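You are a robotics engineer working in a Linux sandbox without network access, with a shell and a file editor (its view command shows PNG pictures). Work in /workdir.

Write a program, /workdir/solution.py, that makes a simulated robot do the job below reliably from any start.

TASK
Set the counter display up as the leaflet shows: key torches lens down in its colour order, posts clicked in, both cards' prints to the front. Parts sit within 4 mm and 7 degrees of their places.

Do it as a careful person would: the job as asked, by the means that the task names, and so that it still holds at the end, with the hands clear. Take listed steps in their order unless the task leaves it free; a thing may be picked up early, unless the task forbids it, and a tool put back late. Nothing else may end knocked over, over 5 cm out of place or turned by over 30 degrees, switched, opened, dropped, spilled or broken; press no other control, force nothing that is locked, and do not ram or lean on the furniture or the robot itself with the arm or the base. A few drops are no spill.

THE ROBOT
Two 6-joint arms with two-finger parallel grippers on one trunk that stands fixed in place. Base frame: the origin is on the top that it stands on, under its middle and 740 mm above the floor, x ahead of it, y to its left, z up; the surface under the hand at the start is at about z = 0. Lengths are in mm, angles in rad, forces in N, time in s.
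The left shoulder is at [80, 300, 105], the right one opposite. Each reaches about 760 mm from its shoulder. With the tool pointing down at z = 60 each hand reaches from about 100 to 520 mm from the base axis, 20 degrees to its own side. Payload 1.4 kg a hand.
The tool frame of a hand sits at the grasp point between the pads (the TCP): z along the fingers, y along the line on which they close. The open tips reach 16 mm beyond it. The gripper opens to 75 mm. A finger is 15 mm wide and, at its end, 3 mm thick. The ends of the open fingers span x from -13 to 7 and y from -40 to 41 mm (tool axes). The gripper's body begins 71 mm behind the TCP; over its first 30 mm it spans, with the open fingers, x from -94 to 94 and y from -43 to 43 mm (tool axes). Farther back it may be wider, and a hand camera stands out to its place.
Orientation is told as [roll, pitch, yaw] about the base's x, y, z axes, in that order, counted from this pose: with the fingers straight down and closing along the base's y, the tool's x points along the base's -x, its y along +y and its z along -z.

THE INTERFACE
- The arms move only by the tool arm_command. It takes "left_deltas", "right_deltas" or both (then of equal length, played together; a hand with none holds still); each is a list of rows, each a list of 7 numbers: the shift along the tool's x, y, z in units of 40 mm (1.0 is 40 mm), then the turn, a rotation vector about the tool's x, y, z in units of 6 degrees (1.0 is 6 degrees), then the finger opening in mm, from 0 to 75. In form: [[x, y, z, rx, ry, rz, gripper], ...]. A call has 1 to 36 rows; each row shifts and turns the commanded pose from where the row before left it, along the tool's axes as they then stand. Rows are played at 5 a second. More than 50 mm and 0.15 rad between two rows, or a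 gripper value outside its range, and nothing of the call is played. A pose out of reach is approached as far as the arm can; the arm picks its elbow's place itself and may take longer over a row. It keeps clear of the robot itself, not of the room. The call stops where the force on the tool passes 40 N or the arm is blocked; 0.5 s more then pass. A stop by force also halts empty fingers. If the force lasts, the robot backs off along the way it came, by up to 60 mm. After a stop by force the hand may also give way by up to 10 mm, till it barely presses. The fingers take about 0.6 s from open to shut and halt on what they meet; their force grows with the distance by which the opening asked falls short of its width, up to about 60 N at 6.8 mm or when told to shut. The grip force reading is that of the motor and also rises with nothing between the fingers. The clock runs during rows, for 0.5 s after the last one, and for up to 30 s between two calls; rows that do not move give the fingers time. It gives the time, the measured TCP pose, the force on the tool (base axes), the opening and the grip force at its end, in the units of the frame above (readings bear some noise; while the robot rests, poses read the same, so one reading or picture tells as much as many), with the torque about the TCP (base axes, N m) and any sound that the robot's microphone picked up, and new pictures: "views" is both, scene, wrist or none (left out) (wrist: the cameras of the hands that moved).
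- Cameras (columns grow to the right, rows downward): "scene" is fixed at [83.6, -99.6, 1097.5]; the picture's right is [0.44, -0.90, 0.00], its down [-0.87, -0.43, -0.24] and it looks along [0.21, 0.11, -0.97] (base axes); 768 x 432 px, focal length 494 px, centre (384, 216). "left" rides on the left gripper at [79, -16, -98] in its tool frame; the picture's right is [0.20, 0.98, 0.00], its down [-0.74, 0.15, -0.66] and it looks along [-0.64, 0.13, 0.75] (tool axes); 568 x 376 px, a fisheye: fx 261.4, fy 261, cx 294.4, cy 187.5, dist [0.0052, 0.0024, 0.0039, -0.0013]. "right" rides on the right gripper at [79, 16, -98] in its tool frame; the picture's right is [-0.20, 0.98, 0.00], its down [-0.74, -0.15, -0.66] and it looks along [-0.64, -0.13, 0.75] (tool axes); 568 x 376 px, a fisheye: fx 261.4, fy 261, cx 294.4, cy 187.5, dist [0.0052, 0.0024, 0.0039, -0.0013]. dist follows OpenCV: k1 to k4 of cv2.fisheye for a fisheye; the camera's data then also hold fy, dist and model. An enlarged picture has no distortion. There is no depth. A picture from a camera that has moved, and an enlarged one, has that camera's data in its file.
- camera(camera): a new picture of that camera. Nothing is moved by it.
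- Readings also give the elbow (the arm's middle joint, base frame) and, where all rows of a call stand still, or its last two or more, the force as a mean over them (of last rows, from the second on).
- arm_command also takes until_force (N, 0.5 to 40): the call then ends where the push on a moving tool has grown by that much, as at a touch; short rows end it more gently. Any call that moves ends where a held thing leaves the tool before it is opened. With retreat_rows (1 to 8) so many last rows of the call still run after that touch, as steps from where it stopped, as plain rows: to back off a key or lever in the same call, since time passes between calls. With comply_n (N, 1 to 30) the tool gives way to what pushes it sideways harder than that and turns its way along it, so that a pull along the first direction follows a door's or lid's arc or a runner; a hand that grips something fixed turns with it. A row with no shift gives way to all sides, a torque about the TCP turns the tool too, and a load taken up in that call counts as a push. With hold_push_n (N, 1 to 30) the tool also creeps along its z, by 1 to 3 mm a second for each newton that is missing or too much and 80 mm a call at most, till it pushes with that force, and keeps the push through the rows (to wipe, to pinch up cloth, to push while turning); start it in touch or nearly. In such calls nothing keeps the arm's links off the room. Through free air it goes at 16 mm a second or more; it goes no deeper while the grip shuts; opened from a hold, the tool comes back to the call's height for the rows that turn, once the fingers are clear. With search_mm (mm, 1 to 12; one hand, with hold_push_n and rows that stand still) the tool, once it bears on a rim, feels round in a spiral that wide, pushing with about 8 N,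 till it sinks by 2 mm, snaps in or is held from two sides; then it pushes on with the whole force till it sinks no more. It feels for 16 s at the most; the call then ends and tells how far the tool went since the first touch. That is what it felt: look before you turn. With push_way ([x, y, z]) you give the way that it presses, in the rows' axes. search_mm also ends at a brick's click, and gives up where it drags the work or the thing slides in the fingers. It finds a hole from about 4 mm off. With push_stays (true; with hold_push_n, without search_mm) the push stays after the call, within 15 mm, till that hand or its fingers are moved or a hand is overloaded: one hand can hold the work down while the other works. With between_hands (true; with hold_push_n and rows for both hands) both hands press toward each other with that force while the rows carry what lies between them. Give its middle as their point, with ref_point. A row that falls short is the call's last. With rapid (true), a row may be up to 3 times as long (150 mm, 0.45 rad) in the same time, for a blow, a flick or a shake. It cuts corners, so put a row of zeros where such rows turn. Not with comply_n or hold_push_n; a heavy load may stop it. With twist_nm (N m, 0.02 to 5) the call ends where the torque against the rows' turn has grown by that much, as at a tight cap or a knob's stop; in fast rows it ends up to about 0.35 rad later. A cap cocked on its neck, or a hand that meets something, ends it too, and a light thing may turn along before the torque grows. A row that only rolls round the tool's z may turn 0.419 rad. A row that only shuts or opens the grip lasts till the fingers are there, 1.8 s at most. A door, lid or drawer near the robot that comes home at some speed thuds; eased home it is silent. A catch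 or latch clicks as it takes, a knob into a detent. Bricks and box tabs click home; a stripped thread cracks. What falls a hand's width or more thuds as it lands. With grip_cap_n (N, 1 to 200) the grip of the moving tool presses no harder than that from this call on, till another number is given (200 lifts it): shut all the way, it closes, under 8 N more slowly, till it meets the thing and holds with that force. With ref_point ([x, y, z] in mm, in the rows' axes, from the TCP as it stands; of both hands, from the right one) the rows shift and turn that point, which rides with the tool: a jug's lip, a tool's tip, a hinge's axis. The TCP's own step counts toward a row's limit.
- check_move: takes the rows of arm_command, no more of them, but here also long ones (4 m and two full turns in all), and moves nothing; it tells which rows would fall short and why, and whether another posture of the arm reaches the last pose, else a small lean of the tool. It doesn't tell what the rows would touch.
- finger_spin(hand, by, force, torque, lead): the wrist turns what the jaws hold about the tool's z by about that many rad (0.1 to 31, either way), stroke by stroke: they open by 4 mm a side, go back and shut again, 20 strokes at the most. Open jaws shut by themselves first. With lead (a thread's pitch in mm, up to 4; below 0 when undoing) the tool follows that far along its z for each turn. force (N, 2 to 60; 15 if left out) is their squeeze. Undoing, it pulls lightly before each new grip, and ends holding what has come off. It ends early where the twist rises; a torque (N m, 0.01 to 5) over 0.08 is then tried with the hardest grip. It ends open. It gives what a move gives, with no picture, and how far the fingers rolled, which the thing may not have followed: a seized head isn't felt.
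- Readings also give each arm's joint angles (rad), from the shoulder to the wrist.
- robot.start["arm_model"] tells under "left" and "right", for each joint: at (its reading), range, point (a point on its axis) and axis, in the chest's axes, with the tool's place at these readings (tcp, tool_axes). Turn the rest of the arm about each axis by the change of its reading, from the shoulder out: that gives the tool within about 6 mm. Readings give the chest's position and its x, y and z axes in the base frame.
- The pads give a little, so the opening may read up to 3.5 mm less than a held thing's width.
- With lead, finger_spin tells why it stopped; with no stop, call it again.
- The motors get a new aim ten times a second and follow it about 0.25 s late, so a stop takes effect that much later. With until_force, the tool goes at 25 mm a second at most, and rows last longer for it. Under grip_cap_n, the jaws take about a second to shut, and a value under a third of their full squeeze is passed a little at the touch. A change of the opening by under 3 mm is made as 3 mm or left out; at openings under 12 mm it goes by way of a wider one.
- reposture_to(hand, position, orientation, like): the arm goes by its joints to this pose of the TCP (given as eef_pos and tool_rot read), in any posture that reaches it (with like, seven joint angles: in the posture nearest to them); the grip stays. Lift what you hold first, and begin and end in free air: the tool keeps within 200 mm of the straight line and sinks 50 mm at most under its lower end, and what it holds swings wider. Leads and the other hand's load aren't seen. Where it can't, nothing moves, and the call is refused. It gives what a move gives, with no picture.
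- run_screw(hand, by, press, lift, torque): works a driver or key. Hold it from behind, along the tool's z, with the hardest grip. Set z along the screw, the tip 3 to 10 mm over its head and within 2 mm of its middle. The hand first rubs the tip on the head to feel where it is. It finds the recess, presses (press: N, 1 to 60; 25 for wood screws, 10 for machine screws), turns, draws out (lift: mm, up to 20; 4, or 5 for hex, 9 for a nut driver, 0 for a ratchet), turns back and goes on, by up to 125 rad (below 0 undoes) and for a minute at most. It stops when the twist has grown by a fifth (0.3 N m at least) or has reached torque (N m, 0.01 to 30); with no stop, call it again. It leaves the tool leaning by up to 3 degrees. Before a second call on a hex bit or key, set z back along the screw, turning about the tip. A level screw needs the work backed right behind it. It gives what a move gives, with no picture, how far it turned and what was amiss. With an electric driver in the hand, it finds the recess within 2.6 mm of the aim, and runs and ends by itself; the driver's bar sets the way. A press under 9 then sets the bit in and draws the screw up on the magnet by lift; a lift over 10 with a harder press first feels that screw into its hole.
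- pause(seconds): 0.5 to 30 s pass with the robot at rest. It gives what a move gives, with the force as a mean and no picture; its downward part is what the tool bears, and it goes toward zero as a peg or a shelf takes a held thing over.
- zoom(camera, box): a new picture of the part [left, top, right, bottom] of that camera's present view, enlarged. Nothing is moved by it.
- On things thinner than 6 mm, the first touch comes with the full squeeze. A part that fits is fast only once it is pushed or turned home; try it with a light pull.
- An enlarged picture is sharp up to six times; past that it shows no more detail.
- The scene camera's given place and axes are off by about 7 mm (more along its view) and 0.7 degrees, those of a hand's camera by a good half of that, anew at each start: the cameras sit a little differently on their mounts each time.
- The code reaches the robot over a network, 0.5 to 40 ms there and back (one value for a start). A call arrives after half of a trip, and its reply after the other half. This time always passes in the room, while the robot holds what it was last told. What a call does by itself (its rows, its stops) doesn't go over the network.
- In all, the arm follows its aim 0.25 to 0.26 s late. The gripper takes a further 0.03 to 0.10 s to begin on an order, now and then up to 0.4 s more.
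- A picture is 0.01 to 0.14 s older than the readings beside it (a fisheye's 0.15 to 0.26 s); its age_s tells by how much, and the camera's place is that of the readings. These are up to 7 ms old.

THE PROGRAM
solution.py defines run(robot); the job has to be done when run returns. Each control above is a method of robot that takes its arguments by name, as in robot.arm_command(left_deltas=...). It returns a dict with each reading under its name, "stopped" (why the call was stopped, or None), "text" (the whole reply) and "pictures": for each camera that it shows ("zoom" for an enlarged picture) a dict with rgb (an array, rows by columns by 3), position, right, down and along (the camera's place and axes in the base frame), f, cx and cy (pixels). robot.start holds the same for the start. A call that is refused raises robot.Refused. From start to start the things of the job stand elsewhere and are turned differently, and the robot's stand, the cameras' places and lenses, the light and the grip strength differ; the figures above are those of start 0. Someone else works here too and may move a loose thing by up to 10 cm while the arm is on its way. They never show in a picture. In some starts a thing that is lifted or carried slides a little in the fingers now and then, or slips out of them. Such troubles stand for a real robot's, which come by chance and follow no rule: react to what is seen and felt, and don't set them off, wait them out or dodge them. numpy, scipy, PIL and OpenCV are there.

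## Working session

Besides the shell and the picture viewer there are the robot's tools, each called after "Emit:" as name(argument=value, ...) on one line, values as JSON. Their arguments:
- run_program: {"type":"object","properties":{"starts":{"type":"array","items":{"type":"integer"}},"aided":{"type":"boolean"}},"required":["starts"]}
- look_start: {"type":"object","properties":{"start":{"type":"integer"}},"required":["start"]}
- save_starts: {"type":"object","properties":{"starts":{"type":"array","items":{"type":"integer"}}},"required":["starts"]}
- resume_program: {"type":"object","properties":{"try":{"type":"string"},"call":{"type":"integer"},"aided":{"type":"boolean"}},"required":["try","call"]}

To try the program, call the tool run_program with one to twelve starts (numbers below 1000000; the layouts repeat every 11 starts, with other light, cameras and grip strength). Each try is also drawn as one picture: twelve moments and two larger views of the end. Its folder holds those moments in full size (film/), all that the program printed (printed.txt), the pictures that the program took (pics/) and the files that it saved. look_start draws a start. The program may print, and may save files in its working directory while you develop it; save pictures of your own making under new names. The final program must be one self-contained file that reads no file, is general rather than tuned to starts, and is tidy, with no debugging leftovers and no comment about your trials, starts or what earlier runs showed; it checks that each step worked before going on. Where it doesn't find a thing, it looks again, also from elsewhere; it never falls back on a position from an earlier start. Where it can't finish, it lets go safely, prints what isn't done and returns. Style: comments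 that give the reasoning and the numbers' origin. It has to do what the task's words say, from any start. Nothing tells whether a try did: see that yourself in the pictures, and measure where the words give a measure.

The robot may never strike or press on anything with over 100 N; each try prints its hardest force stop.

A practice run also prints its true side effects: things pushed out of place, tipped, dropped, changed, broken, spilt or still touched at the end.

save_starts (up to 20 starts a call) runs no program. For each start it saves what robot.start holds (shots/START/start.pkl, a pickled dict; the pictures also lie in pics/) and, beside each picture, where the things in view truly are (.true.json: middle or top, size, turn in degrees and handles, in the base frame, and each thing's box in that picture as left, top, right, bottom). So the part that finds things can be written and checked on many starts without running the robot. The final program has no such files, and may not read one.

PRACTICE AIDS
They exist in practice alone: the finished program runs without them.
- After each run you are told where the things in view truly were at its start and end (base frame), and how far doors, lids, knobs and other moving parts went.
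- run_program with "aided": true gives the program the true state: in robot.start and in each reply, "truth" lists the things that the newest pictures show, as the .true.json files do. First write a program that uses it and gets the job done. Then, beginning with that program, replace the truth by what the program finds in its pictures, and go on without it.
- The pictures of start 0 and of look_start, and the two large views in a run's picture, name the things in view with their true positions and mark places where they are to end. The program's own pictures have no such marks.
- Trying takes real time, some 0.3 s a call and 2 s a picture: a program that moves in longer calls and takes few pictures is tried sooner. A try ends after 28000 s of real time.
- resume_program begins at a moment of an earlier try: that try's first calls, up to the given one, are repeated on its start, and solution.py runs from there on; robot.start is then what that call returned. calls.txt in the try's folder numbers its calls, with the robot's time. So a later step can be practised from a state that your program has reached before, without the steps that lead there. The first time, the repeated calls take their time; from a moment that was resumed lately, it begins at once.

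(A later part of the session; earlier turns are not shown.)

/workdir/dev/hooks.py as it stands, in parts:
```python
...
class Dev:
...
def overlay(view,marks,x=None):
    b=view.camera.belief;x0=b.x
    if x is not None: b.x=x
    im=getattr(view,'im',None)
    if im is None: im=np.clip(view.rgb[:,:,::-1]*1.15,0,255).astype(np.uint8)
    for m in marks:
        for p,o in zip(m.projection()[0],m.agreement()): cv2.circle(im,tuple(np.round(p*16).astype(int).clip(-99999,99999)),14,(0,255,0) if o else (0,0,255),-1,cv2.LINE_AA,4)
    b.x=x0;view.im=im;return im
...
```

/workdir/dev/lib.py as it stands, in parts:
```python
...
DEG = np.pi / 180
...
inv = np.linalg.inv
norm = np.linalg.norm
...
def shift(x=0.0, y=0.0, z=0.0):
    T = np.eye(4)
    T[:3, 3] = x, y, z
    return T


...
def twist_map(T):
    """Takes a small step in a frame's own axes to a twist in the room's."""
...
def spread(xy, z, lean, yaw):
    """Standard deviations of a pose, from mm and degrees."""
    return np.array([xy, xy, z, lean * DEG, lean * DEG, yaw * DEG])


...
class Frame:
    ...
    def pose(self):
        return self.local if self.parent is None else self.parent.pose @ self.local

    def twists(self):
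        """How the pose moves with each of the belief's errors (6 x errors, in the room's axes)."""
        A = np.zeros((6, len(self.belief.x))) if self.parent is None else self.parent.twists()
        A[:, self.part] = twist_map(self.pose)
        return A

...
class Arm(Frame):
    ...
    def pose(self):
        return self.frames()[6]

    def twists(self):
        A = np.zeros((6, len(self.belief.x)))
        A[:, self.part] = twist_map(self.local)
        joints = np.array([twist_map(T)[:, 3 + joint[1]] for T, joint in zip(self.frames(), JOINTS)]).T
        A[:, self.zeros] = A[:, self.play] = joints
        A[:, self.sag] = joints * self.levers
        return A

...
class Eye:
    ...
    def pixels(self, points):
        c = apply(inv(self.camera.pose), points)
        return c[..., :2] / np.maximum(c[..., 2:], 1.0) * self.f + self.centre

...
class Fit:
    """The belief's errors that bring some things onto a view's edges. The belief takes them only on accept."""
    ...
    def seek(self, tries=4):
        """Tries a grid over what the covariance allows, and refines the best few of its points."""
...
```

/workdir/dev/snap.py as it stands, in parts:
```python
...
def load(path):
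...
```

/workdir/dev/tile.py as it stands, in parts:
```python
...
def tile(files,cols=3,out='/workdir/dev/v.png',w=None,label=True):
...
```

```bash
cd /workdir; cat src/h_cell.py src/i_plan.py; ls -la --time-style=full-iso runs/023_start*/log.txt runs/023_start*/start.pkl
```

```text
# ----------------------------------------------------------------------------
# The work place: what stands where, and looking at it
# ----------------------------------------------------------------------------
class Cell:
    def __init__(self, robot):
        self.robot, self.belief, self.random = robot, Belief(), np.random.default_rng(0)
        self.hands = {side: Hand(self, side, robot.start) for side in ("left", "right")}
        self.left, self.right = self.hands.values()
        self.lenses = robot.start["pictures"]
        self.scene_camera = Frame(self.belief, camera_in(self.lenses["scene"]), spread(7, 12, 0.7, 0.7))
        for side, hand in self.hands.items():
            hand.camera = Frame(self.belief, inv(hand.aim) @ camera_in(self.lenses[side]), spread(4, 4, 0.5, 0.5), hand)
        self.things, self.lost, self.tints, self.snapped = [], {}, {}, False
        # The room's side wall can be as near as 180 mm to the right arm, but the hand starts clear of it.
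        self.side_wall, self.far_left = min(-440, self.right.pose[1, 3] - 120), None

    def add(self, kind):
        self.things.append(Thing(self.belief, kind))
        return self.things[-1]

    def call(self, control, **arguments):
        try:
            reply = getattr(self.robot, control)(**arguments)
        except self.robot.Refused as refusal:
            raise Trouble(f"{control} was refused: {refusal}") from refusal
        for hand in self.hands.values():
            hand.take(reply)
        self.snapped |= any("heard" in line and ("snap" in line or "click" in line) for line in reply["text"].splitlines())
        return reply

    def other(self, hand):
        return self.left if hand is self.right else self.right

    def group(self, thing):
        """The thing, and all that stands on it."""
        return [thing] + [other for other in self.things if other is not thing and other.found and other.rides_on(thing)]

    def lose(self, thing):
        """Till the thing is found again, the hands keep over all places within 100 mm of where it was."""
        points = np.vstack([apply(member.pose, member.shape.box) for member in self.group(thing)])
        reach, top = norm(points[:, :2] - thing.centre[:2], axis=1).max() + 100, np.ptp(points[:, 2])
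        self.lost[thing] = (shift(*thing.centre[:2], top / 2), np.array([reach, reach, top / 2, reach]))
        thing.put(thing.pose, NUDGED, NUDGED)
        thing.found = False

    def fixed_blocks(self):
        """The pole between the arms with its foot and head, the arms' feet, and the walls (the back one 680 mm off or more)."""
        blocks = [block((-60, 38), (-40, 40), (0, 1000), 40), block((-66, 66), (-66, 66), (0, 50), 66),
                  block((-300, 60), (-110, 110), (430, 1000)), block((680, 900), (-1500, 1500), (0, 1500)),
                  block((-500, 900), (self.side_wall - 200, self.side_wall), (0, 1500))]
        for hand in self.hands.values():
            blocks += placed(hand.local, [block((-38, 38), (-102, 102), (0, 8)), block((-40, 40), (-40, 40), (0, 70), 40)])
        if self.far_left is None:
            # Till they are found, the rack's posts and the leaflet may stand anywhere in these two zones.
            return blocks + [block((300, 700), (-900, 1200), (0, 165)), block((500, 700), (-900, 1200), (0, 290))]
        # Beyond the job's things lies other work: low parts, and a leaflet of its own behind them.
        return blocks + [block((100, 700), (self.far_left, 1500), (0, 60)), block((460, 700), (self.far_left, 1500), (0, 290))]

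    def thing_blocks(self, without=()):
        return [b for thing in self.things if thing.known and not any(thing.rides_on(w) for w in without)
                for b in thing.blocks()] + [zone for thing, zone in self.lost.items() if not thing.found]

    def obstacles(self, hand, transit=False, more=()):
        """All that a hand may meet. On its way it keeps over the height of a lying part, which may have moved."""
        return Obstacles(self.fixed_blocks() + self.thing_blocks([hand]) + self.other(hand).blocks() + list(more), 35 if transit else 0)

    def bodies(self):
        return [thing for thing in self.things if thing.known] + self.left.bodies() + self.right.bodies()

    def view(self, hand, points):
        """An enlarged picture of these points from a hand's camera, or with None from the scene camera."""
        camera, name = (hand.camera, hand.side) if hand else (self.scene_camera, "scene")
        lens, c = self.lenses[name], apply(inv(camera.pose), points)
        size = np.array(lens["rgb"].shape[1::-1])
        off_axis = np.arctan2(norm(c[:, :2], axis=1), c[:, 2])
        # The fisheye's radius is its angle to within 1 %. Beyond 50 degrees a flat picture is stretched too much.
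        radius = np.minimum(off_axis, 50 * DEG) if hand else np.tan(np.minimum(off_axis, 60 * DEG))
        uv = unit(c[:, :2]) * radius[:, None] * lens["f"] + [lens["cx"], lens["cy"]]
        low, high = uv.min(0).clip(0, size), uv.max(0).clip(0, size)
        half = np.maximum((high - low) / 2 + 6, 32)
        middle = (low + high) / 2
        corners = np.r_[(middle - half).clip(0, size - 40), (middle + half).clip(40, size)]
        picture = self.robot.zoom(camera=name, box=[int(v) for v in corners])["pictures"]["zoom"]
        if hand:
            # The picture tells where the camera was read, and so where the arm had crept to by then.
            hand.read(camera_in(picture) @ inv(camera.home))
        return View(picture, camera, self.bodies(), self.tints.get(name, 0.0))

    def close_view(self, hand, things, margin=12):
        points = np.vstack([apply(thing.pose, thing.shape.box) for thing in things])
        return self.view(hand, (points[:, None] + margin * np.vstack([np.eye(3), -np.eye(3)])).reshape(-1, 3))

    def wide_view(self, hand, points=None):
        """A view of much of the table, from which the camera's colour cast is learnt."""
        view = self.view(hand, apply(hand.camera.pose, box((-1, 1), (-1, 1), [0.8])) if points is None else points)
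        tint = tint_of(view)
        if tint is not None:
            view.tint = self.tints[hand.side if hand else "scene"] = tint
        return view

    def calibrate(self, hand):
        """Finds how the camera truly sits on the hand, from the hand's own fingers."""
        reading = pose_in(self.call("pause", seconds=0.5), hand.side)
        picture = self.robot.zoom(camera=hand.side, box=[150, 100, 430, 376])["pictures"]["zoom"]
        hand.camera.home = inv(reading) @ camera_in(picture)
        view = View(picture, hand.camera, hand.bodies())
        fit = Fit(view, view.scene[:2], self.belief.P).seek()
        if fit.match > GOOD_MATCH:
            fit.accept()
        return fit.match > GOOD_MATCH

    def follow(self, view, things):
        """Corrects the belief about a thing, and others that stand on it, by a view. Tells whether they are there."""
        first, fits = things[0], []
        # It is sought ever farther off; a farther place has to fit clearly better.
        for slack, enough in ((0, 0.86), (1, 0.72), (3, 0)):
            P = self.belief.P.copy()
            P[first.part, first.part] += slack ** 2 * first.slack
            fit = Fit(view, things, P).seek(4 if slack else 2)
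            fits.append((fit.worth - 0.03 * len(fits), fit))
            if fit.worth > enough - 0.1 * first.shape.smooth:
                break
        fit = max(fits, key=lambda fit: fit[0])[1]
        # A smooth thing has only its outline, which fingers and shadows often hide; its colour may speak for it.
        good = fit.match > GOOD_MATCH or (first.shape.smooth and fit.match > 0.45 and colour_match(fit) > 0.4)
        if not good or fit.surprise > 40:
            return False
        fit.accept()
        return True

    def viewpoints(self, hand, points, weights, distances, favour, avoid):
        """Free postures that show many of the points, the best first, each with its worth and what it shows."""
        n, random = 8000, self.random
        along = unit(random.normal(size=(n, 3)) - 0.8 * Z)
        eyes = points[random.choice(len(points), n, p=weights / weights.sum())] - along * random.uniform(*distances, (n, 1))
        cameras = from_axes(unit(np.cross(along, random.normal(size=(n, 3)))), along, eyes)
        # The fingers fill the picture's lower part, so the camera aims 10 degrees beyond the points.
        cameras = cameras @ turn(x=-10 * DEG)
        q = hand.posture(cameras @ inv(hand.camera.local))
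        keep = leeway(q) > 0.08
        q, cameras, along = q[keep], cameras[keep], along[keep]
        seen = apply(inv(cameras), points)
        inside = (np.abs(seen[..., :2]).max(2) < 0.6 * seen[..., 2]) & (norm(seen, axis=2) < 1.5 * distances[1])
        liking = (1 - 0.08 * norm(q - hand.q, axis=1)) * (1 if favour is None else favour(along))
        best = np.argsort(-(inside @ weights) * liking)[:150]
        if len(best):
            best = best[hand.clearance(q[best], self.obstacles(hand, True, avoid), hand.opening, load=hand.load()) > 25][:25]
        scene = [thing for thing in self.things if thing.known and not thing.rides_on(hand)] + self.other(hand).bodies()
        result = []
        for k in best:
            tool = cameras[k] @ inv(hand.camera.local)
            eye = Eye(Fixture(None, cameras[k]), 300, 0)
            own = [Fixture(body.shape, tool @ body.local) for body in hand.bodies()[:3]]
            shows = inside[k] & (eye.cast(eye.pixels(points), scene + own)[0] > seen[k, :, 2] - 30)
            result.append((shows @ weights * liking[k], q[k], shows))
        return sorted(result, key=lambda r: -r[0])

    def move_to_see(self, hands, points, weights, distances, favour=None, avoid=()):
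        """Takes one of the hands to where its camera shows the points; favour rates the ways of looking.
        Returns the hand and which points show."""
        options = [(*option, hand) for hand in hands for option in self.viewpoints(hand, points, weights, distances, favour, avoid)[:3]]
        for worth, q, shows, hand in sorted(options, key=lambda option: -option[0]):
            if worth > 0:
                try:
                    hand.travel(q)
                    return hand, shows
                except NoWay:
                    continue
        raise NoWay("no free place to look from")

    def in_sight(self, hand, thing):
        """The share of the thing that a hand's camera should have before it, unhidden."""
        eye, points = Eye(hand.camera, 300, 0), apply(thing.pose, thing.kind.points)
        seen = apply(inv(hand.camera.pose), points)
        depth = eye.cast(eye.pixels(points), [body for body in self.bodies() if body not in self.group(thing)])[0]
        return np.mean((np.abs(seen[:, :2]).max(1) < 0.8 * seen[:, 2]) & (depth > seen[:, 2] - 15))

    def discover(self, hand, view, things):
        """Seeks in a wide view those of the things that are not known, and looks closer at the likeliest spots."""
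        pixels = pixel_grid((0, 0), view.size - 1, 2)
        colours = new_colours(view, pixels, ())
        missing = {thing.kind: thing for thing in things if not thing.known}
        spots = [(*resting_poses(view, self.group(thing), spot, 18)[0][:2], kind)
                 for kind, thing in missing.items() for spot in blobs(view, kind, colours, pixels)[:8]]
        # The leaflet comes first, since its drawings resemble the parts; else the best match gets a spot.
        for score, pose, kind in sorted(spots, key=lambda spot: -spot[0] - (spot[2] is LEAFLET)):
            thing = next((thing for thing in things if thing.kind is kind and not thing.known), None)
            spot = apply(pose, kind.sketch.centre)
            known = [other for other in self.things if other.known]
            if thing is None or score < 0.25 or view.cast(view.pixels([spot]), known)[1][0] >= 0:
                continue
            group = self.group(thing)
            there = [Fixture(member.kind.sketch, pose @ inv(thing.pose) @ member.pose) for member in group]
            recognise(self.close_view(hand, there, 25), group, spot)

    def take_bearings(self, hand, most):
        """Calibrates an arm on the largest few known things that its camera has in sight."""
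        loose = [thing for thing in self.things if thing.known and thing.parent is None and self.in_sight(hand, thing) > 0.5]
        for thing in sorted(loose, key=lambda thing: -norm(thing.shape.box[-1]) / norm(thing.centre - hand.camera.pose[:3, 3]))[:most]:
            group = self.group(thing)
            self.follow(self.close_view(hand, group, 30), group)

    def search(self, things):
        """Finds things: by the scene camera, then from ever new places with the free hands' cameras."""
        points = box(np.arange(20, 640, 40), np.arange(self.side_wall + 40, self.far_left or 720, 40), [10])
        weights = np.full(len(points), 0.02 if self.far_left else 1.0)
        for thing in things:
            if thing in self.lost:
                weights += np.exp(-(norm(points - self.lost[thing][0][:3, 3], axis=1) / 110) ** 2)
        for attempt in range(14):
            missing = [thing for thing in things if not thing.known]
            if not missing:
                return
            if attempt % 6 == 0:
                for y in (-400, 50, 500):
                    self.discover(None, self.wide_view(None, box((0, 620), (y - 300, y + 300), (0, 100))), missing)
                continue
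            hand, shows = self.move_to_see([hand for hand in self.hands.values() if hand.held is None], points, weights, (260, 400))
            weights[shows] *= 0.15
            self.take_bearings(hand, 2)
            self.discover(hand, self.wide_view(hand), missing)
        if not all(thing.known for thing in things):
            raise Trouble("not found: " + ", ".join(thing.name for thing in things if not thing.known))
# ----------------------------------------------------------------------------
# Choosing hands and grasps
# ----------------------------------------------------------------------------
class Seat:
    """Where a part belongs: its pose on a parent, how deep it goes in there, other parts that guide it, and
    how high above its place a catch holds it till it is pressed."""

    def __init__(self, parent, local, depth, guides=(), catch=0.0):
        self.parent, self.local, self.depth, self.guides, self.catch = parent, local, depth, guides, catch

    @property
    def pose(self):
        return self.parent.pose @ self.local

    def miss(self, thing):
        """How far a thing's middle and its turn are off."""
        middle = shift(*thing.shape.centre)
        return min((apart(self.pose @ twin @ middle, thing.pose @ middle) for twin in thing.kind.twins), key=lambda m: m[1])

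    def holds(self, thing, distance, angle):
        return thing.seat is self and thing.known and all(np.less(self.miss(thing), (distance, angle * DEG)))


def shortfall(value, least, ample):
    """A cost that is 0 from ample on, grows to 4 at least, and bars what lies under that."""
    return np.where(value > least, 4 * (np.maximum(ample - value, 0) / (ample - least)) ** 2, np.inf)


def room(kind, poses, blocks):
    """The gap between a thing at these poses and some blocks, up to 150 mm."""
    return Obstacles(blocks, -np.inf).clearance(apply(poses, kind.points), 0, 150)


class Plan:
    """The next step that brings a thing toward its seat.

    Working back from the seat, it keeps for each hand and grasp the cost of finishing and the step that begins
    it: setting the thing in, handing it over, or laying it on the table to take it anew. A torch lies on the
    flats by which it has to be set in, and many parts lie out of the reach of the hand that sets them."""

    def __init__(self, cell, thing, whim=0.0, without=()):
        self.cell, self.thing, self.whim = cell, thing, whim
        self.holder = thing.parent if isinstance(thing.parent, Hand) else None
        self.grasps = thing.kind.grasps + ([] if self.holder is None else [self.holder.grasp()])
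        self.tools, self.widths, self.openings, costs = map(np.array, zip(*self.grasps))
        self.blocks = cell.fixed_blocks() + cell.thing_blocks([thing, *without])
        self.obstacles = Obstacles(self.blocks)
        own = Obstacles(placed(inv(thing.pose), [b for member in cell.group(thing) for b in member.blocks()]), -np.inf)
        self.costs = {}
        for hand in cell.hands.values():
            gaps = np.minimum(hand.hand_clearance(self.tools, own, self.openings, True),
                              hand.hand_clearance(self.tools, own, self.widths + 8, True))
            self.costs[hand] = np.where(gaps > 1, costs + whim * cell.random.random(len(costs)), np.inf)
            if self.holder:
                self.costs[hand][-1] = 0 if hand is self.holder else np.inf

    def access(self, hand, poses, lift, openings):
        """What it costs to have the thing at each pose in each grasp, and lifted from there (poses x grasps)."""
        tools = np.asarray(poses)[:, None] @ self.tools
        able = np.isfinite(self.costs[hand]) & (apply(tools, (-44, 0, -100))[..., 2] > 50)
        q = hand.posture(np.array([tools[able], moved(tools[able], lift * Z)]))
        costs, openings = shortfall(leeway(q).min(0), 0.03, 0.25), np.broadcast_to(openings, able.shape)[able]
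        reached = np.flatnonzero(np.isfinite(costs))
        for k in np.array_split(reached, range(1000, len(reached), 1000)) if len(reached) else ():
            costs[k] += shortfall(np.minimum(hand.clearance(q[0, k], self.obstacles, openings[k], True),
                                             hand.clearance(q[1, k], self.obstacles, openings[k]) + 1), 0.8, 6)
        result = np.full(able.shape, np.inf)
        result[able] = costs
        return result + self.whim * self.cell.random.random((len(result), 1))

    def taking(self, hand, poses, lift=30):
        return self.access(hand, poses, lift, self.openings) + self.costs[hand]

    def leaving(self, hand, poses, lift=30):
        return self.access(hand, poses, lift, released(self.widths))

    def offer(self, hand, costs, step):
        """Keeps the best of some ways to finish (ways x grasps) where they beat the ones known."""
        for grasp in np.flatnonzero(costs.min(0) < self.finish[hand]):
            way = costs[:, grasp].argmin()
            self.finish[hand][grasp], self.steps[hand][grasp] = costs[way, grasp], step(way)

    def handovers(self, giver, taker, wanted):
        """Tries poses in the air between the arms, for the taker's best grasps and the giver's wanted ones."""
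        random, worth = self.cell.random, self.finish[taker] + self.costs[taker]
        if not (wanted.any() and np.isfinite(worth).any()):
            return
        tools = moved(np.tile(np.eye(4), (2500, 1, 1)), random.uniform((150, -110, 90), (340, 110, 210), (2500, 3)))
        tools[:, :3, :3] = Rotation.from_quat(random.normal(size=(2500, 4))).as_matrix()
        back = shift(*40 * FINGER_BACK)
        costs = shortfall(leeway(taker.posture(np.array([tools, tools @ back]))).min(0), 0.05, 0.3)
        tools, costs = tools[np.isfinite(costs)], costs[np.isfinite(costs)]
        for second in [k for k in np.argsort(worth)[:8] if np.isfinite(worth[k])]:
            hand = Obstacles(placed(self.tools[second], taker.hand_blocks(self.openings[second])), -np.inf)
            pair = shortfall(giver.hand_clearance(self.tools, hand, released(self.widths), True), 3, 12)
            firsts, poses = np.flatnonzero(np.isfinite(pair) & wanted), tools @ inv(self.tools[second])
            held = poses[:, None] @ self.tools[firsts]
            q = giver.posture(np.array([held, held @ back]))
            total = np.full((len(poses), len(self.tools)), np.inf)
            total[:, firsts] = shortfall(leeway(q).min(0), 0.05, 0.3) + costs[:, None] + pair[firsts] + worth[second] + 4
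            # The rest of the arms is checked only for the best few poses of each grasp.
            checked = np.full(total.shape, np.inf)
            for k, first in enumerate(firsts):
                best = [way for way in np.argsort(total[:, first])[:6] if total[way, first] < self.finish[giver][first]]
                if best:
                    gaps = np.minimum(giver.clearance(q[0, best, k], self.obstacles, 75),
                                      taker.clearance(taker.posture(tools[best]), self.obstacles, 75))
                    checked[best, first] = total[best, first] + shortfall(gaps, 15, 35)
            self.offer(giver, checked, lambda way: ("hand over", poses[way], self.grasps[second]))

    def set_downs(self):
        """Tries free places on the table, in each rest in which the thing is no more than twice as high as wide."""
        kind, random, finish = self.thing.kind, self.cell.random, {hand: costs.copy() for hand, costs in self.finish.items()}
        for rest, oddness in zip(kind.rests, kind.oddness):
            size = np.ptp(apply(rest, kind.shape.box), axis=0)
            if size[2] > 2 * size[:2].min():
                continue
            x, y, yaw = random.uniform((150, -450, 0), (470, 450, 2 * np.pi), (900, 3)).T
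            poses = on_table(x, y, yaw) @ shift(*-apply(rest, kind.shape.centre)[:2]) @ rest
            costs = shortfall(room(kind, poses, self.blocks), 20, 55) + 10 * oddness + 6
            best = np.argsort(costs)[:min(200, np.isfinite(costs).sum())]
            if len(best):
                poses, costs = poses[best], costs[best]
                costs += np.min([(self.taking(hand, poses) + finish[hand]).min(1) for hand in finish], 0)
                for hand in finish:
                    self.offer(hand, self.leaving(hand, poses) + costs[:, None], lambda way: ("lay down", poses[way]))

    def aim_for(self, seat):
        """Begins with the grasps in which a hand can set the thing in directly."""
        twins = self.thing.kind.twins
        self.finish, self.steps = {hand: np.full(len(self.tools), np.inf) for hand in self.costs}, {hand: {} for hand in self.costs}
        for hand in self.costs:
            self.offer(hand, self.leaving(hand, [seat.pose @ twin for twin in twins], seat.depth + 12),
                       lambda way: ("set in", seat, twins[way]))

    def next_step(self, seat):
        """The hand, and what it is to do: (hand, "take", grasp) or the step that begins the cheapest finish."""
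        thing, hands = self.thing, list(self.costs)
        if self.holder:
            begin = {hand: np.r_[np.full(len(self.tools) - 1, np.inf), self.costs[hand][-1]] for hand in hands}
        else:
            begin = {hand: self.taking(hand, [thing.pose], thing.seat.depth + 15 if thing.seat else 30)[0] for hand in hands}
        self.aim_for(seat)
        # Each round lets the thing change hands or grasps once more; that is worth it only while the way is dear.
        for limit in (7, 16, 26, np.inf):
            hand = min(hands, key=lambda hand: (begin[hand] + self.finish[hand]).min())
            grasp = (begin[hand] + self.finish[hand]).argmin()
            self.cost = begin[hand][grasp] + self.finish[hand][grasp]
            if self.cost < limit:
                return (hand, *(self.steps[hand][grasp] if self.holder else ("take", self.grasps[grasp])))
            if limit < 20:
                for giver, taker in (hands, hands[::-1]):
                    self.handovers(giver, taker, np.isfinite(begin[giver] if limit < 10 else self.costs[giver]))
            if 10 < limit < np.inf:
                self.set_downs()
        raise NoWay(f"no grasp brings the {thing.name} to its place")
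-rw-r--r-- 1 agent agent   37771 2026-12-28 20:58:05.029643281 +0000 runs/023_start1/log.txt
-rw-r--r-- 1 agent agent 2283663 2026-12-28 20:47:53.322457455 +0000 runs/023_start1/start.pkl
-rw-r--r-- 1 agent agent   83635 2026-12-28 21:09:07.737667502 +0000 runs/023_start2/log.txt
-rw-r--r-- 1 agent agent 2283670 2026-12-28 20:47:53.401620926 +0000 runs/023_start2/start.pkl
-rw-r--r-- 1 agent agent  148895 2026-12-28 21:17:22.269685577 +0000 runs/023_start4/log.txt
-rw-r--r-- 1 agent agent 2283669 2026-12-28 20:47:53.181620918 +0000 runs/023_start4/start.pkl
```

```bash
cd /workdir; sed -n 1,60p src/e_fit.py | head -48; grep -v "glide" runs/023_start1/log.txt | cut -c1-190 | head -150
```

```text
# ----------------------------------------------------------------------------
# Fitting shapes to the edges in pictures
# ----------------------------------------------------------------------------
NAMES = list(COLOURS)
LOG_COLOURS = np.log(np.array(list(COLOURS.values())) + 12.0)
# The share of a thing's edges that has to be met in a picture. Where it truly is, 0.8 or more are as a rule;
# where it is not, under 0.5, and under 0.3 of a smooth thing's.
GOOD_MATCH = 0.6


class Fixture:
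    """A shape that is fast on a frame, or in the room."""

    def __init__(self, shape, local, parent=None):
        self.shape, self.local, self.parent = shape, local, parent

    @property
    def pose(self):
        return self.local if self.parent is None else self.parent.pose @ self.local

    def twists(self):
        return self.parent.twists()


class Eye:
    """A pinhole camera: its frame (z along the view), its focal length and centre in pixels."""

    def __init__(self, camera, f, centre):
        self.camera, self.f, self.centre = camera, f, centre

    def pixels(self, points):
        c = apply(inv(self.camera.pose), points)
        return c[..., :2] / np.maximum(c[..., 2:], 1.0) * self.f + self.centre

    def rays(self, pixels):
        xy = (np.asarray(pixels, float) - self.centre) / self.f
        return np.concatenate([xy, np.ones_like(xy[..., :1])], -1) @ self.camera.pose[:3, :3].T

    def on_level(self, pixels, z):
        eye, rays = self.camera.pose[:3, 3], self.rays(pixels)
        return eye + rays * (z - eye[2]) / np.minimum(rays[..., 2:], -1e-6)

    def cast(self, pixels, things):
        """What the model shows at these pixels: depth, thing (-1 for the table), normal and colour."""
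        C, rays = self.camera.pose, self.rays(pixels)
        depth = np.minimum(-C[2, 3] / np.minimum(rays[:, 2], -1e-6), 1e4) + 3
        owner, colour, normal = np.full(len(rays), -1), np.zeros(len(rays), int), np.tile(Z, (len(rays), 1))
        for i, thing in enumerate(things):
[0 c0 0s] > survey
[1 c3 3s]   fit left finger+ match 0.81 surprise 2 n 854 moved 5.6/0.3
[1 c3 3s] > park left
[2 c7 7s]   fit right finger+ match 0.79 surprise 2 n 853 moved 5.4/0.3
[2 c7 7s] > park right
[4 c10 16s]   rec scene cap [310.  56.   8.] True match 0.94 colour 0.98 (305 56 -0 | -0 -0 58)
[5 c11 17s]   rec scene base [ 358. -108.   15.] True match 0.89 colour 0.98 (355 -111 0 | 0 0 3)
[6 c12 19s]   rec scene tall step [ 214. -463.   24.] True match 0.85 colour 0.87 (211 -459 0 | 0 -0 76)
[7 c13 21s]   rec scene purple torch [195. 231.  11.] True match 0.89 colour 0.92 (165 246 13 | 101 -75 59)
[8 c14 22s]   rec scene green torch [291. 182.  11.] True match 0.90 colour 0.88 (259 191 13 | 101 -75 68)
[9 c15 23s]   rec scene low step [ 107. -106.   12.] True match 0.88 colour 0.97 (103 -106 0 | -0 -0 93)
[10 c16 24s]   rec scene yellow torch [184.  79.  11.] True match 0.88 colour 0.74 (153 72 13 | 101 -75 93)
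[11 c17 26s]   rec scene yellow torch [485.  34.  11.] True match 0.93 colour 0.74 (455 19 13 | 101 -75 107)
[12 c18 29s]   rec scene rack [ 554. -264.   13.] True match 0.72 colour 0.70 (529 -262 0 | -0 0 -93)
[14 c20 33s]   rec scene leaflet [568.  31.  37.] True match 0.87 colour 0.51 (543 133 0 | -0 -0 -90)
[15 c21 35s]   rec scene cap [482. 280.   8.] True match 0.74 colour 0.95 (482 281 -0 | 0 -0 47)
[16 c22 36s]   rec scene red torch [301. 341.  11.] True match 0.93 colour 0.88 (279 364 13 | 101 -75 34)
[17 c23 37s]   rec scene red torch [478. 146.  11.] True match 0.91 colour 0.80 (448 141 13 | 101 -75 90)
[18 c24 38s]   rec scene purple torch [417. 248.  11.] True match 0.81 colour 0.84 (385 254 13 | 101 -75 74)
[19 c25 39s]   rec scene green torch [408. 327.  11.] True match 0.90 colour 0.87 (378 334 13 | 101 -75 70)
[21 c28 43s]   fit left purple torch match 0.87 surprise 3 n 374 moved 14.5/4.5
[22 c29 44s]   fit left base match 0.87 surprise 0 n 278 moved 0.7/0.2
[23 c30 45s]   fit left red torch match 0.92 surprise 11 n 240 moved 2.3/0.2
[24 c32 48s]   fit right yellow torch match 0.94 surprise 1 n 260 moved 6.7/1.8
[25 c33 49s]   fit right green torch match 0.85 surprise 5 n 247 moved 3.0/1.3
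[26 c34 50s]   fit right purple torch match 0.75 surprise 0 n 307 moved 0.1/0.1
[26 c34 50s]   fit right purple torch match 0.77 surprise 0 n 302 moved 0.2/0.3
[27 c36 53s]   fit left red torch match 0.89 surprise 2 n 260 moved 2.5/0.3
[28 c37 54s]   fit left green torch match 0.89 surprise 2 n 294 moved 0.6/0.3
[29 c38 55s]   fit left base match 0.76 surprise 1 n 293 moved 1.4/0.2
[29 c38 55s]   fit left base match 0.79 surprise 0 n 294 moved 1.5/0.3
[30 c40 58s]   fit right base match 0.86 surprise 7 n 367 moved 4.3/0.9
[30 c40 58s]   fit right base match 0.86 surprise 1 n 366 moved 4.4/0.6
[31 c41 59s]   fit right yellow torch match 0.74 surprise 3 n 447 moved 1.5/0.3
[31 c41 60s]   fit right yellow torch match 0.69 surprise 1 n 449 moved 2.7/0.7
[32 c42 61s]   fit right green torch match 0.83 surprise 3 n 387 moved 0.8/0.3
[32 c42 61s] > read_leaflet
[33 c43 61s]   fit scene leaflet match 0.86 surprise 0 n 251 moved 0.1/0.0
[35 c46 65s]   fit right leaflet match 0.54 surprise 8 n 283 moved 6.4/0.6
[35 c46 65s]   fit right leaflet match 0.55 surprise 4 n 284 moved 6.8/0.6
[35 c46 65s]   fit right leaflet match 0.55 surprise 2 n 284 moved 6.8/0.6
[37 c49 68s]   fit right leaflet match 0.55 surprise 4 n 282 moved 5.1/0.5
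[37 c49 68s]   fit right leaflet match 0.68 surprise 3 n 285 moved 5.4/0.4
[37 c49 68s]   fit right leaflet match 0.66 surprise 1 n 285 moved 5.5/0.4
[37 c49 68s] ['green', 'purple', 'red', 'yellow', 'red', 'yellow', 'green', 'purple']
[37 c49 68s] leaflet True (548 133 0 | 0 -0 -90) 
[37 c49 68s] rack True (533 -262 0 | -0 0 -93) 
[37 c49 68s] base True (364 -111 -0 | -0 0 3) vs truth [ 2.1 -3.5 -0. ] yaw -0.8 tilt 0
[37 c49 68s] tall step True (216 -462 0 | -0 0 76) vs truth [-4.  -1.8 -0.5] yaw 179.2 tilt 0
[37 c49 68s] low step True (109 -106 -0 | -0 -0 93) vs truth [ 2.1  0.8 -0.5] yaw 178.9 tilt 0
[37 c49 68s] red torch True (285 363 13 | 101 -75 34) vs truth [ 8.3 -1.   0.3]
[37 c49 68s] yellow torch True (160 71 13 | 101 -75 92) vs truth [4.2 0.2 0.3]
[37 c49 68s] green torch True (265 187 13 | 101 -75 69) vs truth [ 6.  -1.6  0.3]
[37 c49 68s] purple torch True (172 242 13 | 101 -75 59) vs truth [6.2 0.  0.3]
[37 c49 68s] red torch True (454 141 13 | 101 -75 90) vs truth [ 6.2 -4.   0.3]
[37 c49 68s] yellow torch True (462 18 13 | 101 -75 107) vs truth [ 4.4 -4.5  0.3]
[37 c49 68s] green torch True (383 333 13 | 101 -75 70) vs truth [ 8.1 -3.1  0.3]
[37 c49 68s] purple torch True (390 254 13 | 101 -75 74) vs truth [ 7.4 -2.9  0.3]
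[37 c49 68s] cap True (315 56 -0 | -0 -0 58) vs truth [ 4.4 -1.1 -0. ] yaw 179.0 tilt 0
[37 c49 68s] cap True (488 280 -0 | 0 -0 46) vs truth [ 7.6 -4.  -0. ] yaw -0.5 tilt 0
[37 c49 68s] post True (538 -162 6 | -0 0 -93) vs truth [ 0.7 -5.9 -0.5] yaw -0.7 tilt 0
[37 c49 68s] post True (528 -362 6 | -0 0 -93) vs truth [  -8.7 -205.7   -0.5] yaw -0.7 tilt 0
[37 c49 68s] header card True (585 -264 6 | -0 -0 -93) vs truth [-1.1 -7.3 -0. ] yaw -0.7 tilt 0
[37 c49 68s] price card True (533 -262 6 | 0 -0 -93) vs truth [-1.2 -5.8  0. ] yaw -0.7 tilt 0
[37 c49 68s] STATE 49
[37 c49 68s] > place_base
[37 c49 68s] > put_all_down
[37 c49 69s] > move base right
[37 c49 69s] > park left
[37 c50 72s] > grip right base
[38 c52 74s]   fit right base match 0.58 surprise 5 n 275 moved 3.0/0.5
[38 c52 74s]   fit right base match 0.56 surprise 1 n 363 moved 4.3/0.5
[38 c52 74s]   fit right base match 0.57 surprise 0 n 360 moved 4.3/0.6
[38 c52 74s] > lose base
[38 c52 74s] < grip TROUBLE the base is not where it was
[38 c52 74s] < move TROUBLE the base is not where it was
[38 c52 74s] > put_all_down
[42 c57 81s]   fit left rack++++ match 0.80 surprise 4 n 1486 moved 5.4/0.5
[42 c57 82s]   fit left rack++++ match 0.80 surprise 4 n 1485 moved 5.3/0.5
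[43 c58 84s]   fit left yellow torch match 0.82 surprise 9 n 276 moved 1.6/0.3
[45 c60 87s]   rec left base [ 420. -164.   15.] True match 0.91 colour 0.92 (364 -111 0 | 0 0 3)
[45 c60 88s] > move base right
[45 c60 88s] > park left
[45 c61 91s] > grip right base
[46 c63 92s]   fit right base match 0.62 surprise 2 n 273 moved 2.1/0.3
[46 c63 92s]   fit right base match 0.56 surprise 1 n 272 moved 3.5/0.3
[46 c63 92s]   fit right base match 0.54 surprise 2 n 357 moved 17.3/0.2
[47 c66 95s]   fit right base match 0.48 surprise 1 n 254 moved 0.7/0.2
[47 c66 95s]   fit right base match 0.54 surprise 1 n 366 moved 3.2/1.6
[47 c66 95s]   fit right base match 0.60 surprise 0 n 323 moved 5.7/0.3
[47 c70 99s] < grip TROUBLE the fingers shut to 0 mm on the base, not to 9 mm
[47 c70 99s] < move TROUBLE the fingers shut to 0 mm on the base, not to 9 mm
[47 c70 99s] > put_all_down
[47 c70 99s] > move base right
[47 c70 99s] > park left
[47 c71 100s] > grip right base
[48 c73 102s]   fit right base match 0.58 surprise 6 n 272 moved 2.7/0.4
[48 c73 102s]   fit right base match 0.57 surprise 3 n 257 moved 7.3/0.3
[48 c73 102s]   fit right base match 0.66 surprise 0 n 275 moved 0.2/0.1
[49 c75 104s]   fit right base match 0.51 surprise 3 n 252 moved 1.3/0.2
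[49 c75 104s]   fit right base match 0.56 surprise 4 n 359 moved 8.0/0.1
[49 c75 104s]   fit right base match 0.56 surprise 1 n 351 moved 9.5/0.1
[50 c76 106s]   fit right base match 0.56 surprise 2 n 261 moved 1.0/0.2
[50 c76 106s]   fit right base match 0.58 surprise 0 n 260 moved 1.5/0.3
[50 c76 106s]   fit right base match 0.52 surprise 3 n 284 moved 19.5/2.2
[50 c76 106s] > lose base
[50 c76 106s] < grip TROUBLE the base is not where it was
[50 c76 106s] < move TROUBLE the base is not where it was
[50 c76 106s] > put_all_down
[54 c81 113s]   fit left yellow torch match 0.94 surprise 1 n 386 moved 1.7/0.3
[55 c82 114s]   fit left red torch match 0.94 surprise 3 n 251 moved 1.5/0.3
[57 c84 117s]   rec left base [ 403. -154.   15.] True match 0.88 colour 0.87 (364 -110 -0 | 0 0 3)
[57 c84 117s] > move base right
[57 c84 117s] > park left
[57 c85 121s] > grip right base
[58 c87 124s]   fit right base match 0.61 surprise 2 n 339 moved 1.8/0.2
[58 c87 124s]   fit right base match 0.61 surprise 1 n 336 moved 2.4/0.1
[58 c87 124s]   fit right base match 0.59 surprise 0 n 346 moved 3.5/0.4
[59 c91 127s]   fit right base match 0.57 surprise 1 n 255 moved 1.0/0.2
[59 c91 127s]   fit right base match 0.51 surprise 1 n 366 moved 4.5/0.4
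[59 c91 128s]   fit right base match 0.53 surprise 0 n 361 moved 4.3/1.4
[60 c92 129s]   fit right base match 0.57 surprise 2 n 262 moved 1.0/0.2
[60 c92 129s]   fit right base match 0.52 surprise 1 n 251 moved 4.2/0.3
[60 c92 129s]   fit right base match 0.56 surprise 0 n 369 moved 5.3/0.9
[60 c92 129s] > lose base
[60 c92 129s] < grip TROUBLE the base is not where it was
[60 c92 129s] < move TROUBLE the base is not where it was
[60 c92 129s] > put_all_down
[64 c97 135s]   fit left low step match 0.89 surprise 2 n 321 moved 2.9/0.3
[65 c98 137s]   fit left rack++++ match 0.80 surprise 8 n 1220 moved 1.9/0.2
[65 c98 138s]   fit left rack++++ match 0.79 surprise 2 n 1268 moved 1.6/0.4
[67 c100 142s]   rec left base [ 421. -145.   15.] True match 0.86 colour 0.97 (365 -112 0 | -0 0 3)
[67 c100 142s] > move base right
[67 c100 142s] > park left
[67 c101 145s] > grip right base
[68 c103 147s]   fit right base match 0.58 surprise 0 n 276 moved 0.2/0.0
[68 c103 147s]   fit right base match 0.58 surprise 0 n 333 moved 0.3/0.1
[68 c103 147s]   fit right base match 0.57 surprise 0 n 344 moved 4.7/0.2
[68 c103 147s] > lose base
[68 c103 147s] < grip TROUBLE the base is not where it was
[68 c103 147s] < move TROUBLE the base is not where it was
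[68 c103 147s] > put_all_down
[72 c108 154s]   fit left yellow torch match 0.92 surprise 1 n 377 moved 1.4/0.3
[73 c109 156s]   fit left rack++++ match 0.69 surprise 2 n 1185 moved 0.8/0.1
[73 c109 157s]   fit left rack++++ match 0.69 surprise 2 n 1191 moved 2.1/0.3
[73 c109 158s]   fit left rack++++ match 0.68 surprise 1 n 1190 moved 2.7/0.3
[75 c111 162s]   rec left base [ 387. -148.   15.] True match 0.90 colour 0.87 (364 -112 -0 | -0 -0 3)
[75 c111 162s] > move base right
[75 c111 162s] > park left
[75 c112 166s] > grip right base
```

```bash
cd /workdir; cat dev/tile.py dev/snap.py; cat tmp/show.py; ls runs/023_start1/pics | sed -n 45,60p; python3 dev/tile.py 2 800 runs/023_start1/look/{038,046,047,035}.jpg
```

```text
import sys,cv2,numpy as np
def tile(files,cols=3,out='/workdir/dev/v.png',w=None,label=True):
    ims=[cv2.imread(f) if isinstance(f,str) else f for f in files]
    if w: ims=[cv2.resize(i,(w,int(i.shape[0]*w/i.shape[1])),interpolation=cv2.INTER_AREA if w<i.shape[1] else cv2.INTER_CUBIC) for i in ims]
    W=max(i.shape[1] for i in ims);H=max(i.shape[0] for i in ims)
    rows=(len(ims)+cols-1)//cols
    M=np.zeros((rows*H,cols*W,3),np.uint8)
    for k,i in enumerate(ims):
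        y,x=k//cols*H,k%cols*W
        M[y:y+i.shape[0],x:x+i.shape[1]]=i
        if label and isinstance(files[k],str): cv2.putText(M,files[k].split('/')[-1][:-4],(x+4,y+16),0,.5,(0,0,255),1)
    cv2.imwrite(out,M)
if __name__=='__main__':
    tile(sys.argv[3:],int(sys.argv[1]),w=int(sys.argv[2]))
"""load a snapshot of the belief with its picture"""
import sys,os,re,pickle;sys.path.insert(0,'/workdir/dev')
import libh as L
from libh import *
from fake import Fake
def kinds(): 
    K={}
    for v in list(vars(L).values())+list(L.TORCHES.values()):
        if isinstance(v,L.Kind): K[v.name]=v
    return K
def load(path):
    d=pickle.load(open(path,'rb'));run=os.path.dirname(os.path.dirname(os.path.abspath(path)))
    f=run+'/start.pkl'
    if not os.path.exists(f): f='/workdir/shots/%s/start.pkl'%run.split('start')[-1]
    r=Fake(f,L);c=Cell(r);K=kinds();Dev.cell=c;Dev.truth=d['truth']
    for name,found,home,slack,parent in d['things']:
        t=c.add(K[name]);t.found,t.home,t.slack=found,home,slack
    for t,(*_,parent) in zip(c.things,d['things']): t.parent=c.hands[parent] if isinstance(parent,str) else None if parent is None else c.things[parent]
    c.belief.x,c.belief.P=d['x'],d['P'];c.scene_camera.home=d['scene'];c.side_wall=d['wall'];c.far_left=d.get('far_left');c.tints=d.get('tints',{})
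    for k,(q,lev,op,cam,aim,held) in d['hands'].items():
        h=c.hands[k];h.q,h.levers,h.opening,h.camera.home,h.aim=q,lev,op,cam,aim;h.held=None if held is None else c.things[held]
        r.T[k]=h.reading(q);r.g[k]=op
    pic=dict(d['picture'],rgb=cv2.imdecode(d['png'],1));Dev.picture=pic;Dev.cam=d['cam']
    return c,View(pic,c.scene_camera if d['cam']=='scene' else c.hands[d['cam']].camera,c.bodies(),c.tints.get(d['cam'],0.))
def true_pose(name,k=0):
    t=[t for t in Dev.truth if t['name']==name][k];return shift(*t['centre'][:2],t['foot_top_z'][0])@turn(z=t['yaw']*DEG)
"""show.py RUN NAME n n n ...: refits the thing in each view and tiles the overlays"""
import sys;sys.path.insert(0,'/workdir/dev')
from snap import *
Dev.quiet=True;run,nm=sys.argv[1:3];fs=[]
for n in map(int,sys.argv[3:]):
    c,v=load('/workdir/runs/%s/snap/%03d.pkl'%(run,n))
    t=min([t for t in c.things if nm in t.name and t.known],key=lambda t:norm(v.pixels(t.centre)-v.size/2)+norm(t.centre-v.camera.pose[:3,3])-1000*isinstance(t.parent,Arm))
    P=c.belief.P.copy();P[t.part,t.part]+=t.slack;f=Fit(v,[t],P).seek();print(n,'%.2f %.1f'%(f.match,f.surprise))
    fs.append('look/s%03d.jpg'%n);cv2.imwrite(fs[-1],overlay(v,f.marks,f.x))
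os.system('python3 /workdir/dev/tile.py %d %d '%((3,600) if len(fs)<7 else (4,460))+' '.join(fs))
030_zoom.json
030_zoom.png
032_zoom.json
032_zoom.png
033_zoom.json
033_zoom.png
034_zoom.json
034_zoom.png
037_zoom.json
037_zoom.png
038_zoom.json
038_zoom.png
039_zoom.json
039_zoom.png
041_zoom.json
041_zoom.png
```

View /workdir/dev/v.png

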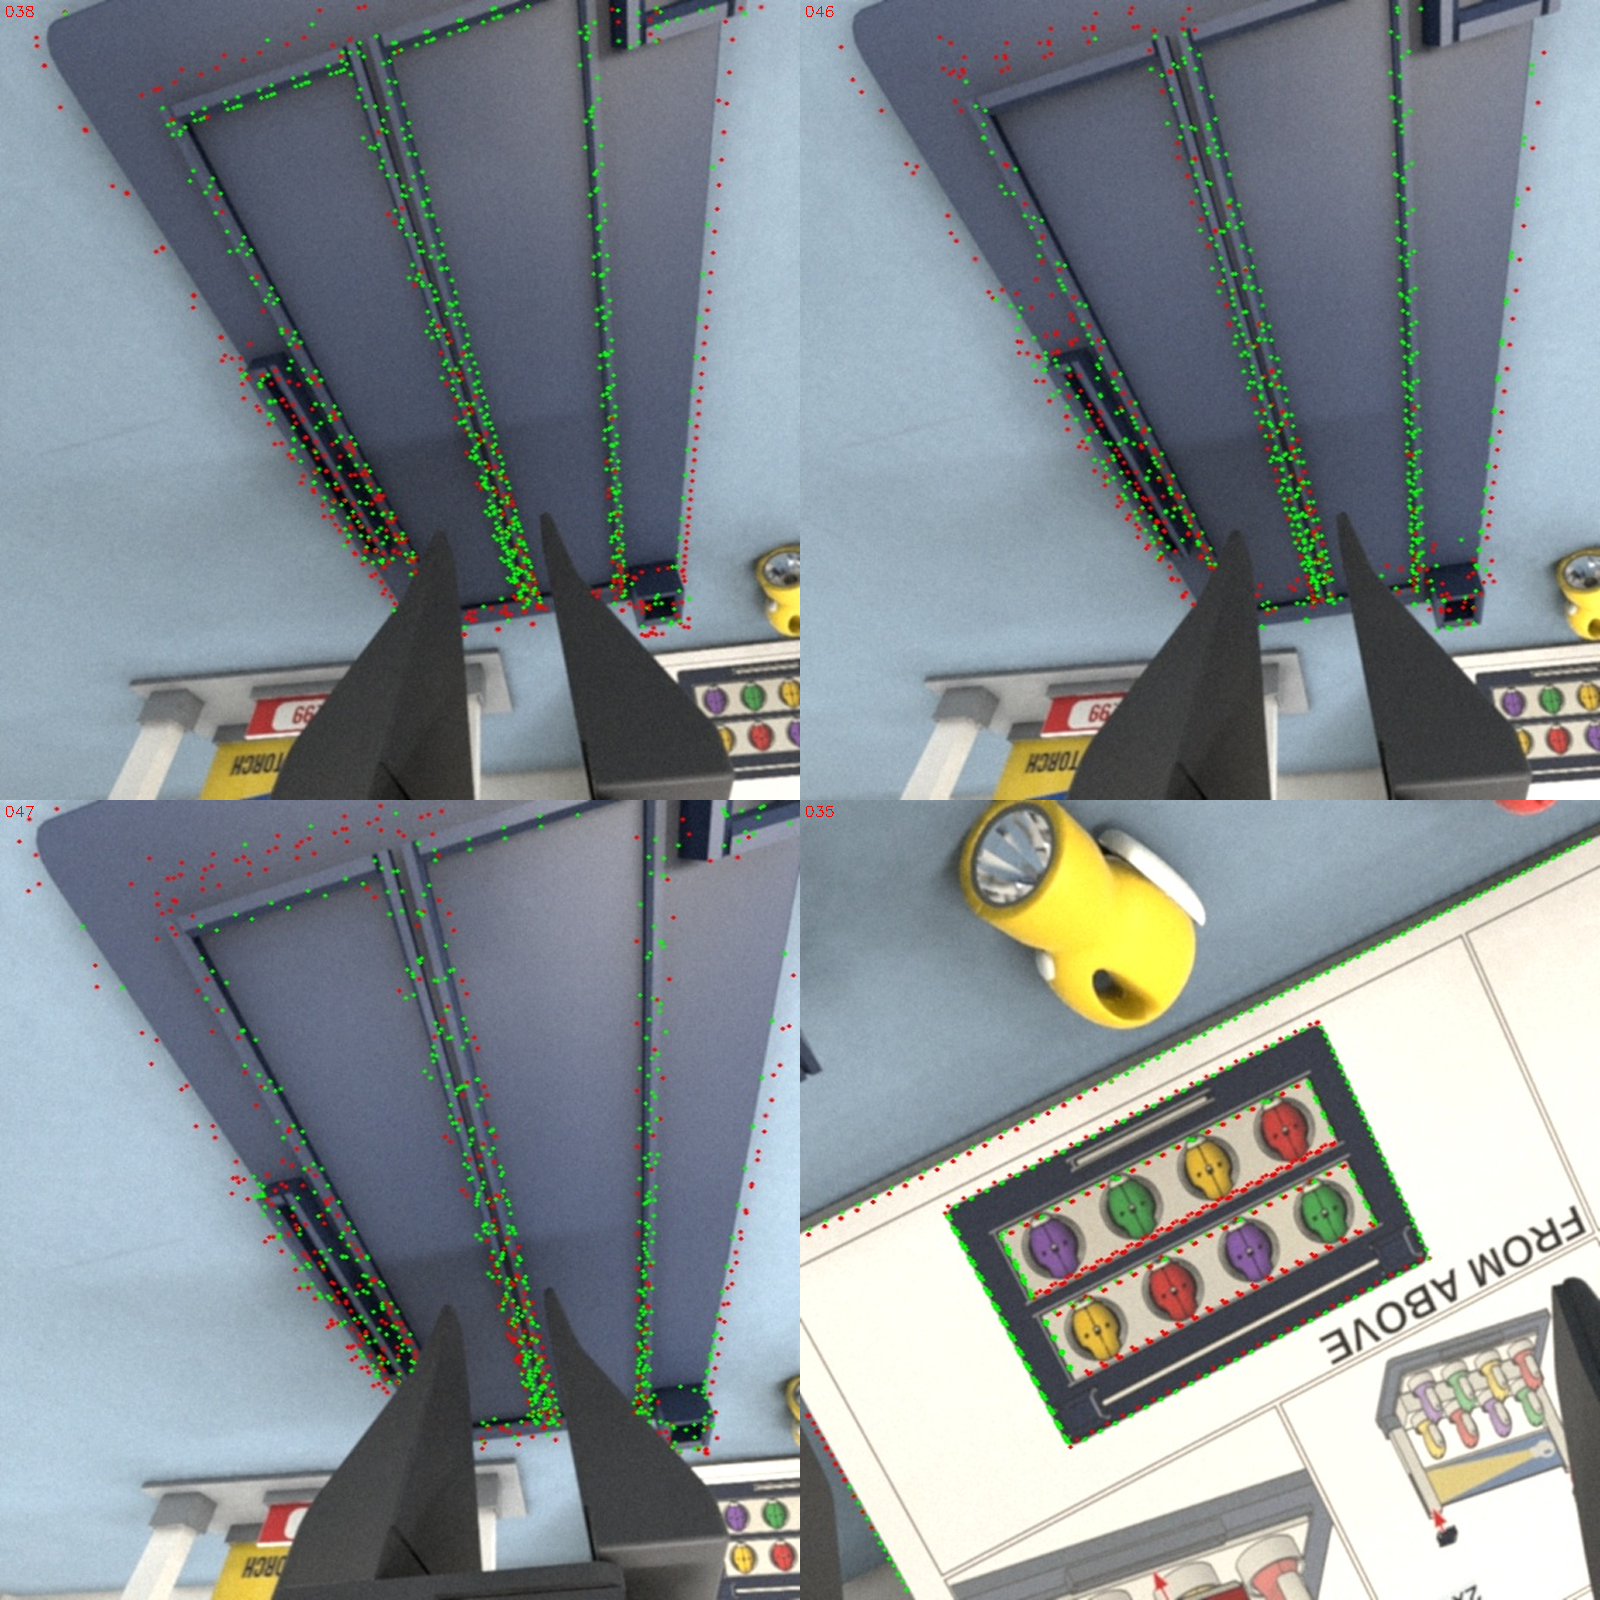

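```bash
cd /workdir/tmp; cat > d1.py <<'E'
import sys;sys.path.insert(0,'/workdir/dev')
from snap import *
Dev.quiet=True;run,nm=sys.argv[1:3];fs=[]
for n in map(int,sys.argv[3:]):
    c,v=load('/workdir/runs/%s/snap/%03d.pkl'%(run,n))
    t=min([t for t in c.things if nm in t.name and t.known],key=lambda t:norm(v.pixels(t.centre)-v.size/2)+norm(t.centre-v.camera.pose[:3,3])-1000*isinstance(t.parent,Arm))
    h=v.camera.parent
    A=inv(twist_map(shift(*v.camera.pose[:3,3])))@(v.camera.twists()-t.twists());S=np.sqrt(np.diag(A@c.belief.P@A.T));S[3:]/=DEG
    P=c.belief.P.copy();P[h.part,h.part]+=np.diag(spread(4,5,.6,.6)**2)
    f=Fit(v,[t],P).seek();d=A@(f.x-f.start);d[3:]/=DEG
    print(n,'q',h.q,'sigma',S,'match %.2f surprise %.1f'%(f.match,f.surprise),'cam moved',d)
    x=c.belief.x;print('   foot',x[h.part][:3],x[h.part][3:]/DEG,'zeros',x[h.zeros]/DEG,'sag',x[h.sag],'cam',x[h.camera.part][:3],x[h.camera.part][3:]/DEG)
    fs.append('look/s%03d.jpg'%n);cv2.imwrite(fs[-1],overlay(v,f.marks,f.x))
os.system('python3 /workdir/dev/tile.py %d %d '%((3,600) if len(fs)<7 else (4,460))+' '.join(fs))
E
OMP_NUM_THREADS=1 python3 d1.py 023_start1 base 30 38 47
```

```text
30 q [ 0.82 -0.31  2.31  0.55  0.2   0.14] sigma [1.8  2.15 2.07 1.11 0.48 0.77] match 0.86 surprise 1.3 cam moved [-3.64 -0.86  1.33 -0.61  0.02 -0.16]
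   foot [-1.08 -3.51 -0.55] [ 0.32  0.07 -0.04] zeros [-0.4  -0.05  0.09 -1.8   1.15  0.1 ] sag [ 0. -0.  0. -0. -0.  0.] cam [ 4.52 -1.99  2.5 ] [-0.12 -0.08 -0.23]
38 q [ 0.54  0.37  1.53  1.12 -0.09 -0.49] sigma [0.9  1.26 1.1  0.27 0.32 0.49] match 0.81 surprise 2.5 cam moved [-4.3   1.29  5.91  0.07 -0.01 -0.27]
   foot [-4.62 -5.07  2.95] [ 0.07 -0.34 -0.06] zeros [-0.71  1.37 -0.36 -2.4   1.6   0.68] sag [ 0.    0.01  0.    0.04 -0.03 -0.  ] cam [ 4.79 -2.11  2.49] [-0.19 -0.2  -0.24]
47 q [ 0.54  0.39  1.62  1.04 -0.09 -0.48] sigma [0.74 1.   0.68 0.24 0.22 0.36] match 0.86 surprise 3.0 cam moved [-4.5  -1.94  5.05 -0.14  0.06 -0.19]
   foot [-3.56 -5.3   3.04] [ 0.12 -0.5  -0.05] zeros [-0.54  1.36 -0.26 -2.56  1.6   0.52] sag [ 0.    0.01  0.    0.07 -0.02 -0.  ] cam [ 4.82 -2.14  2.5 ] [-0.21 -0.21 -0.24]
```

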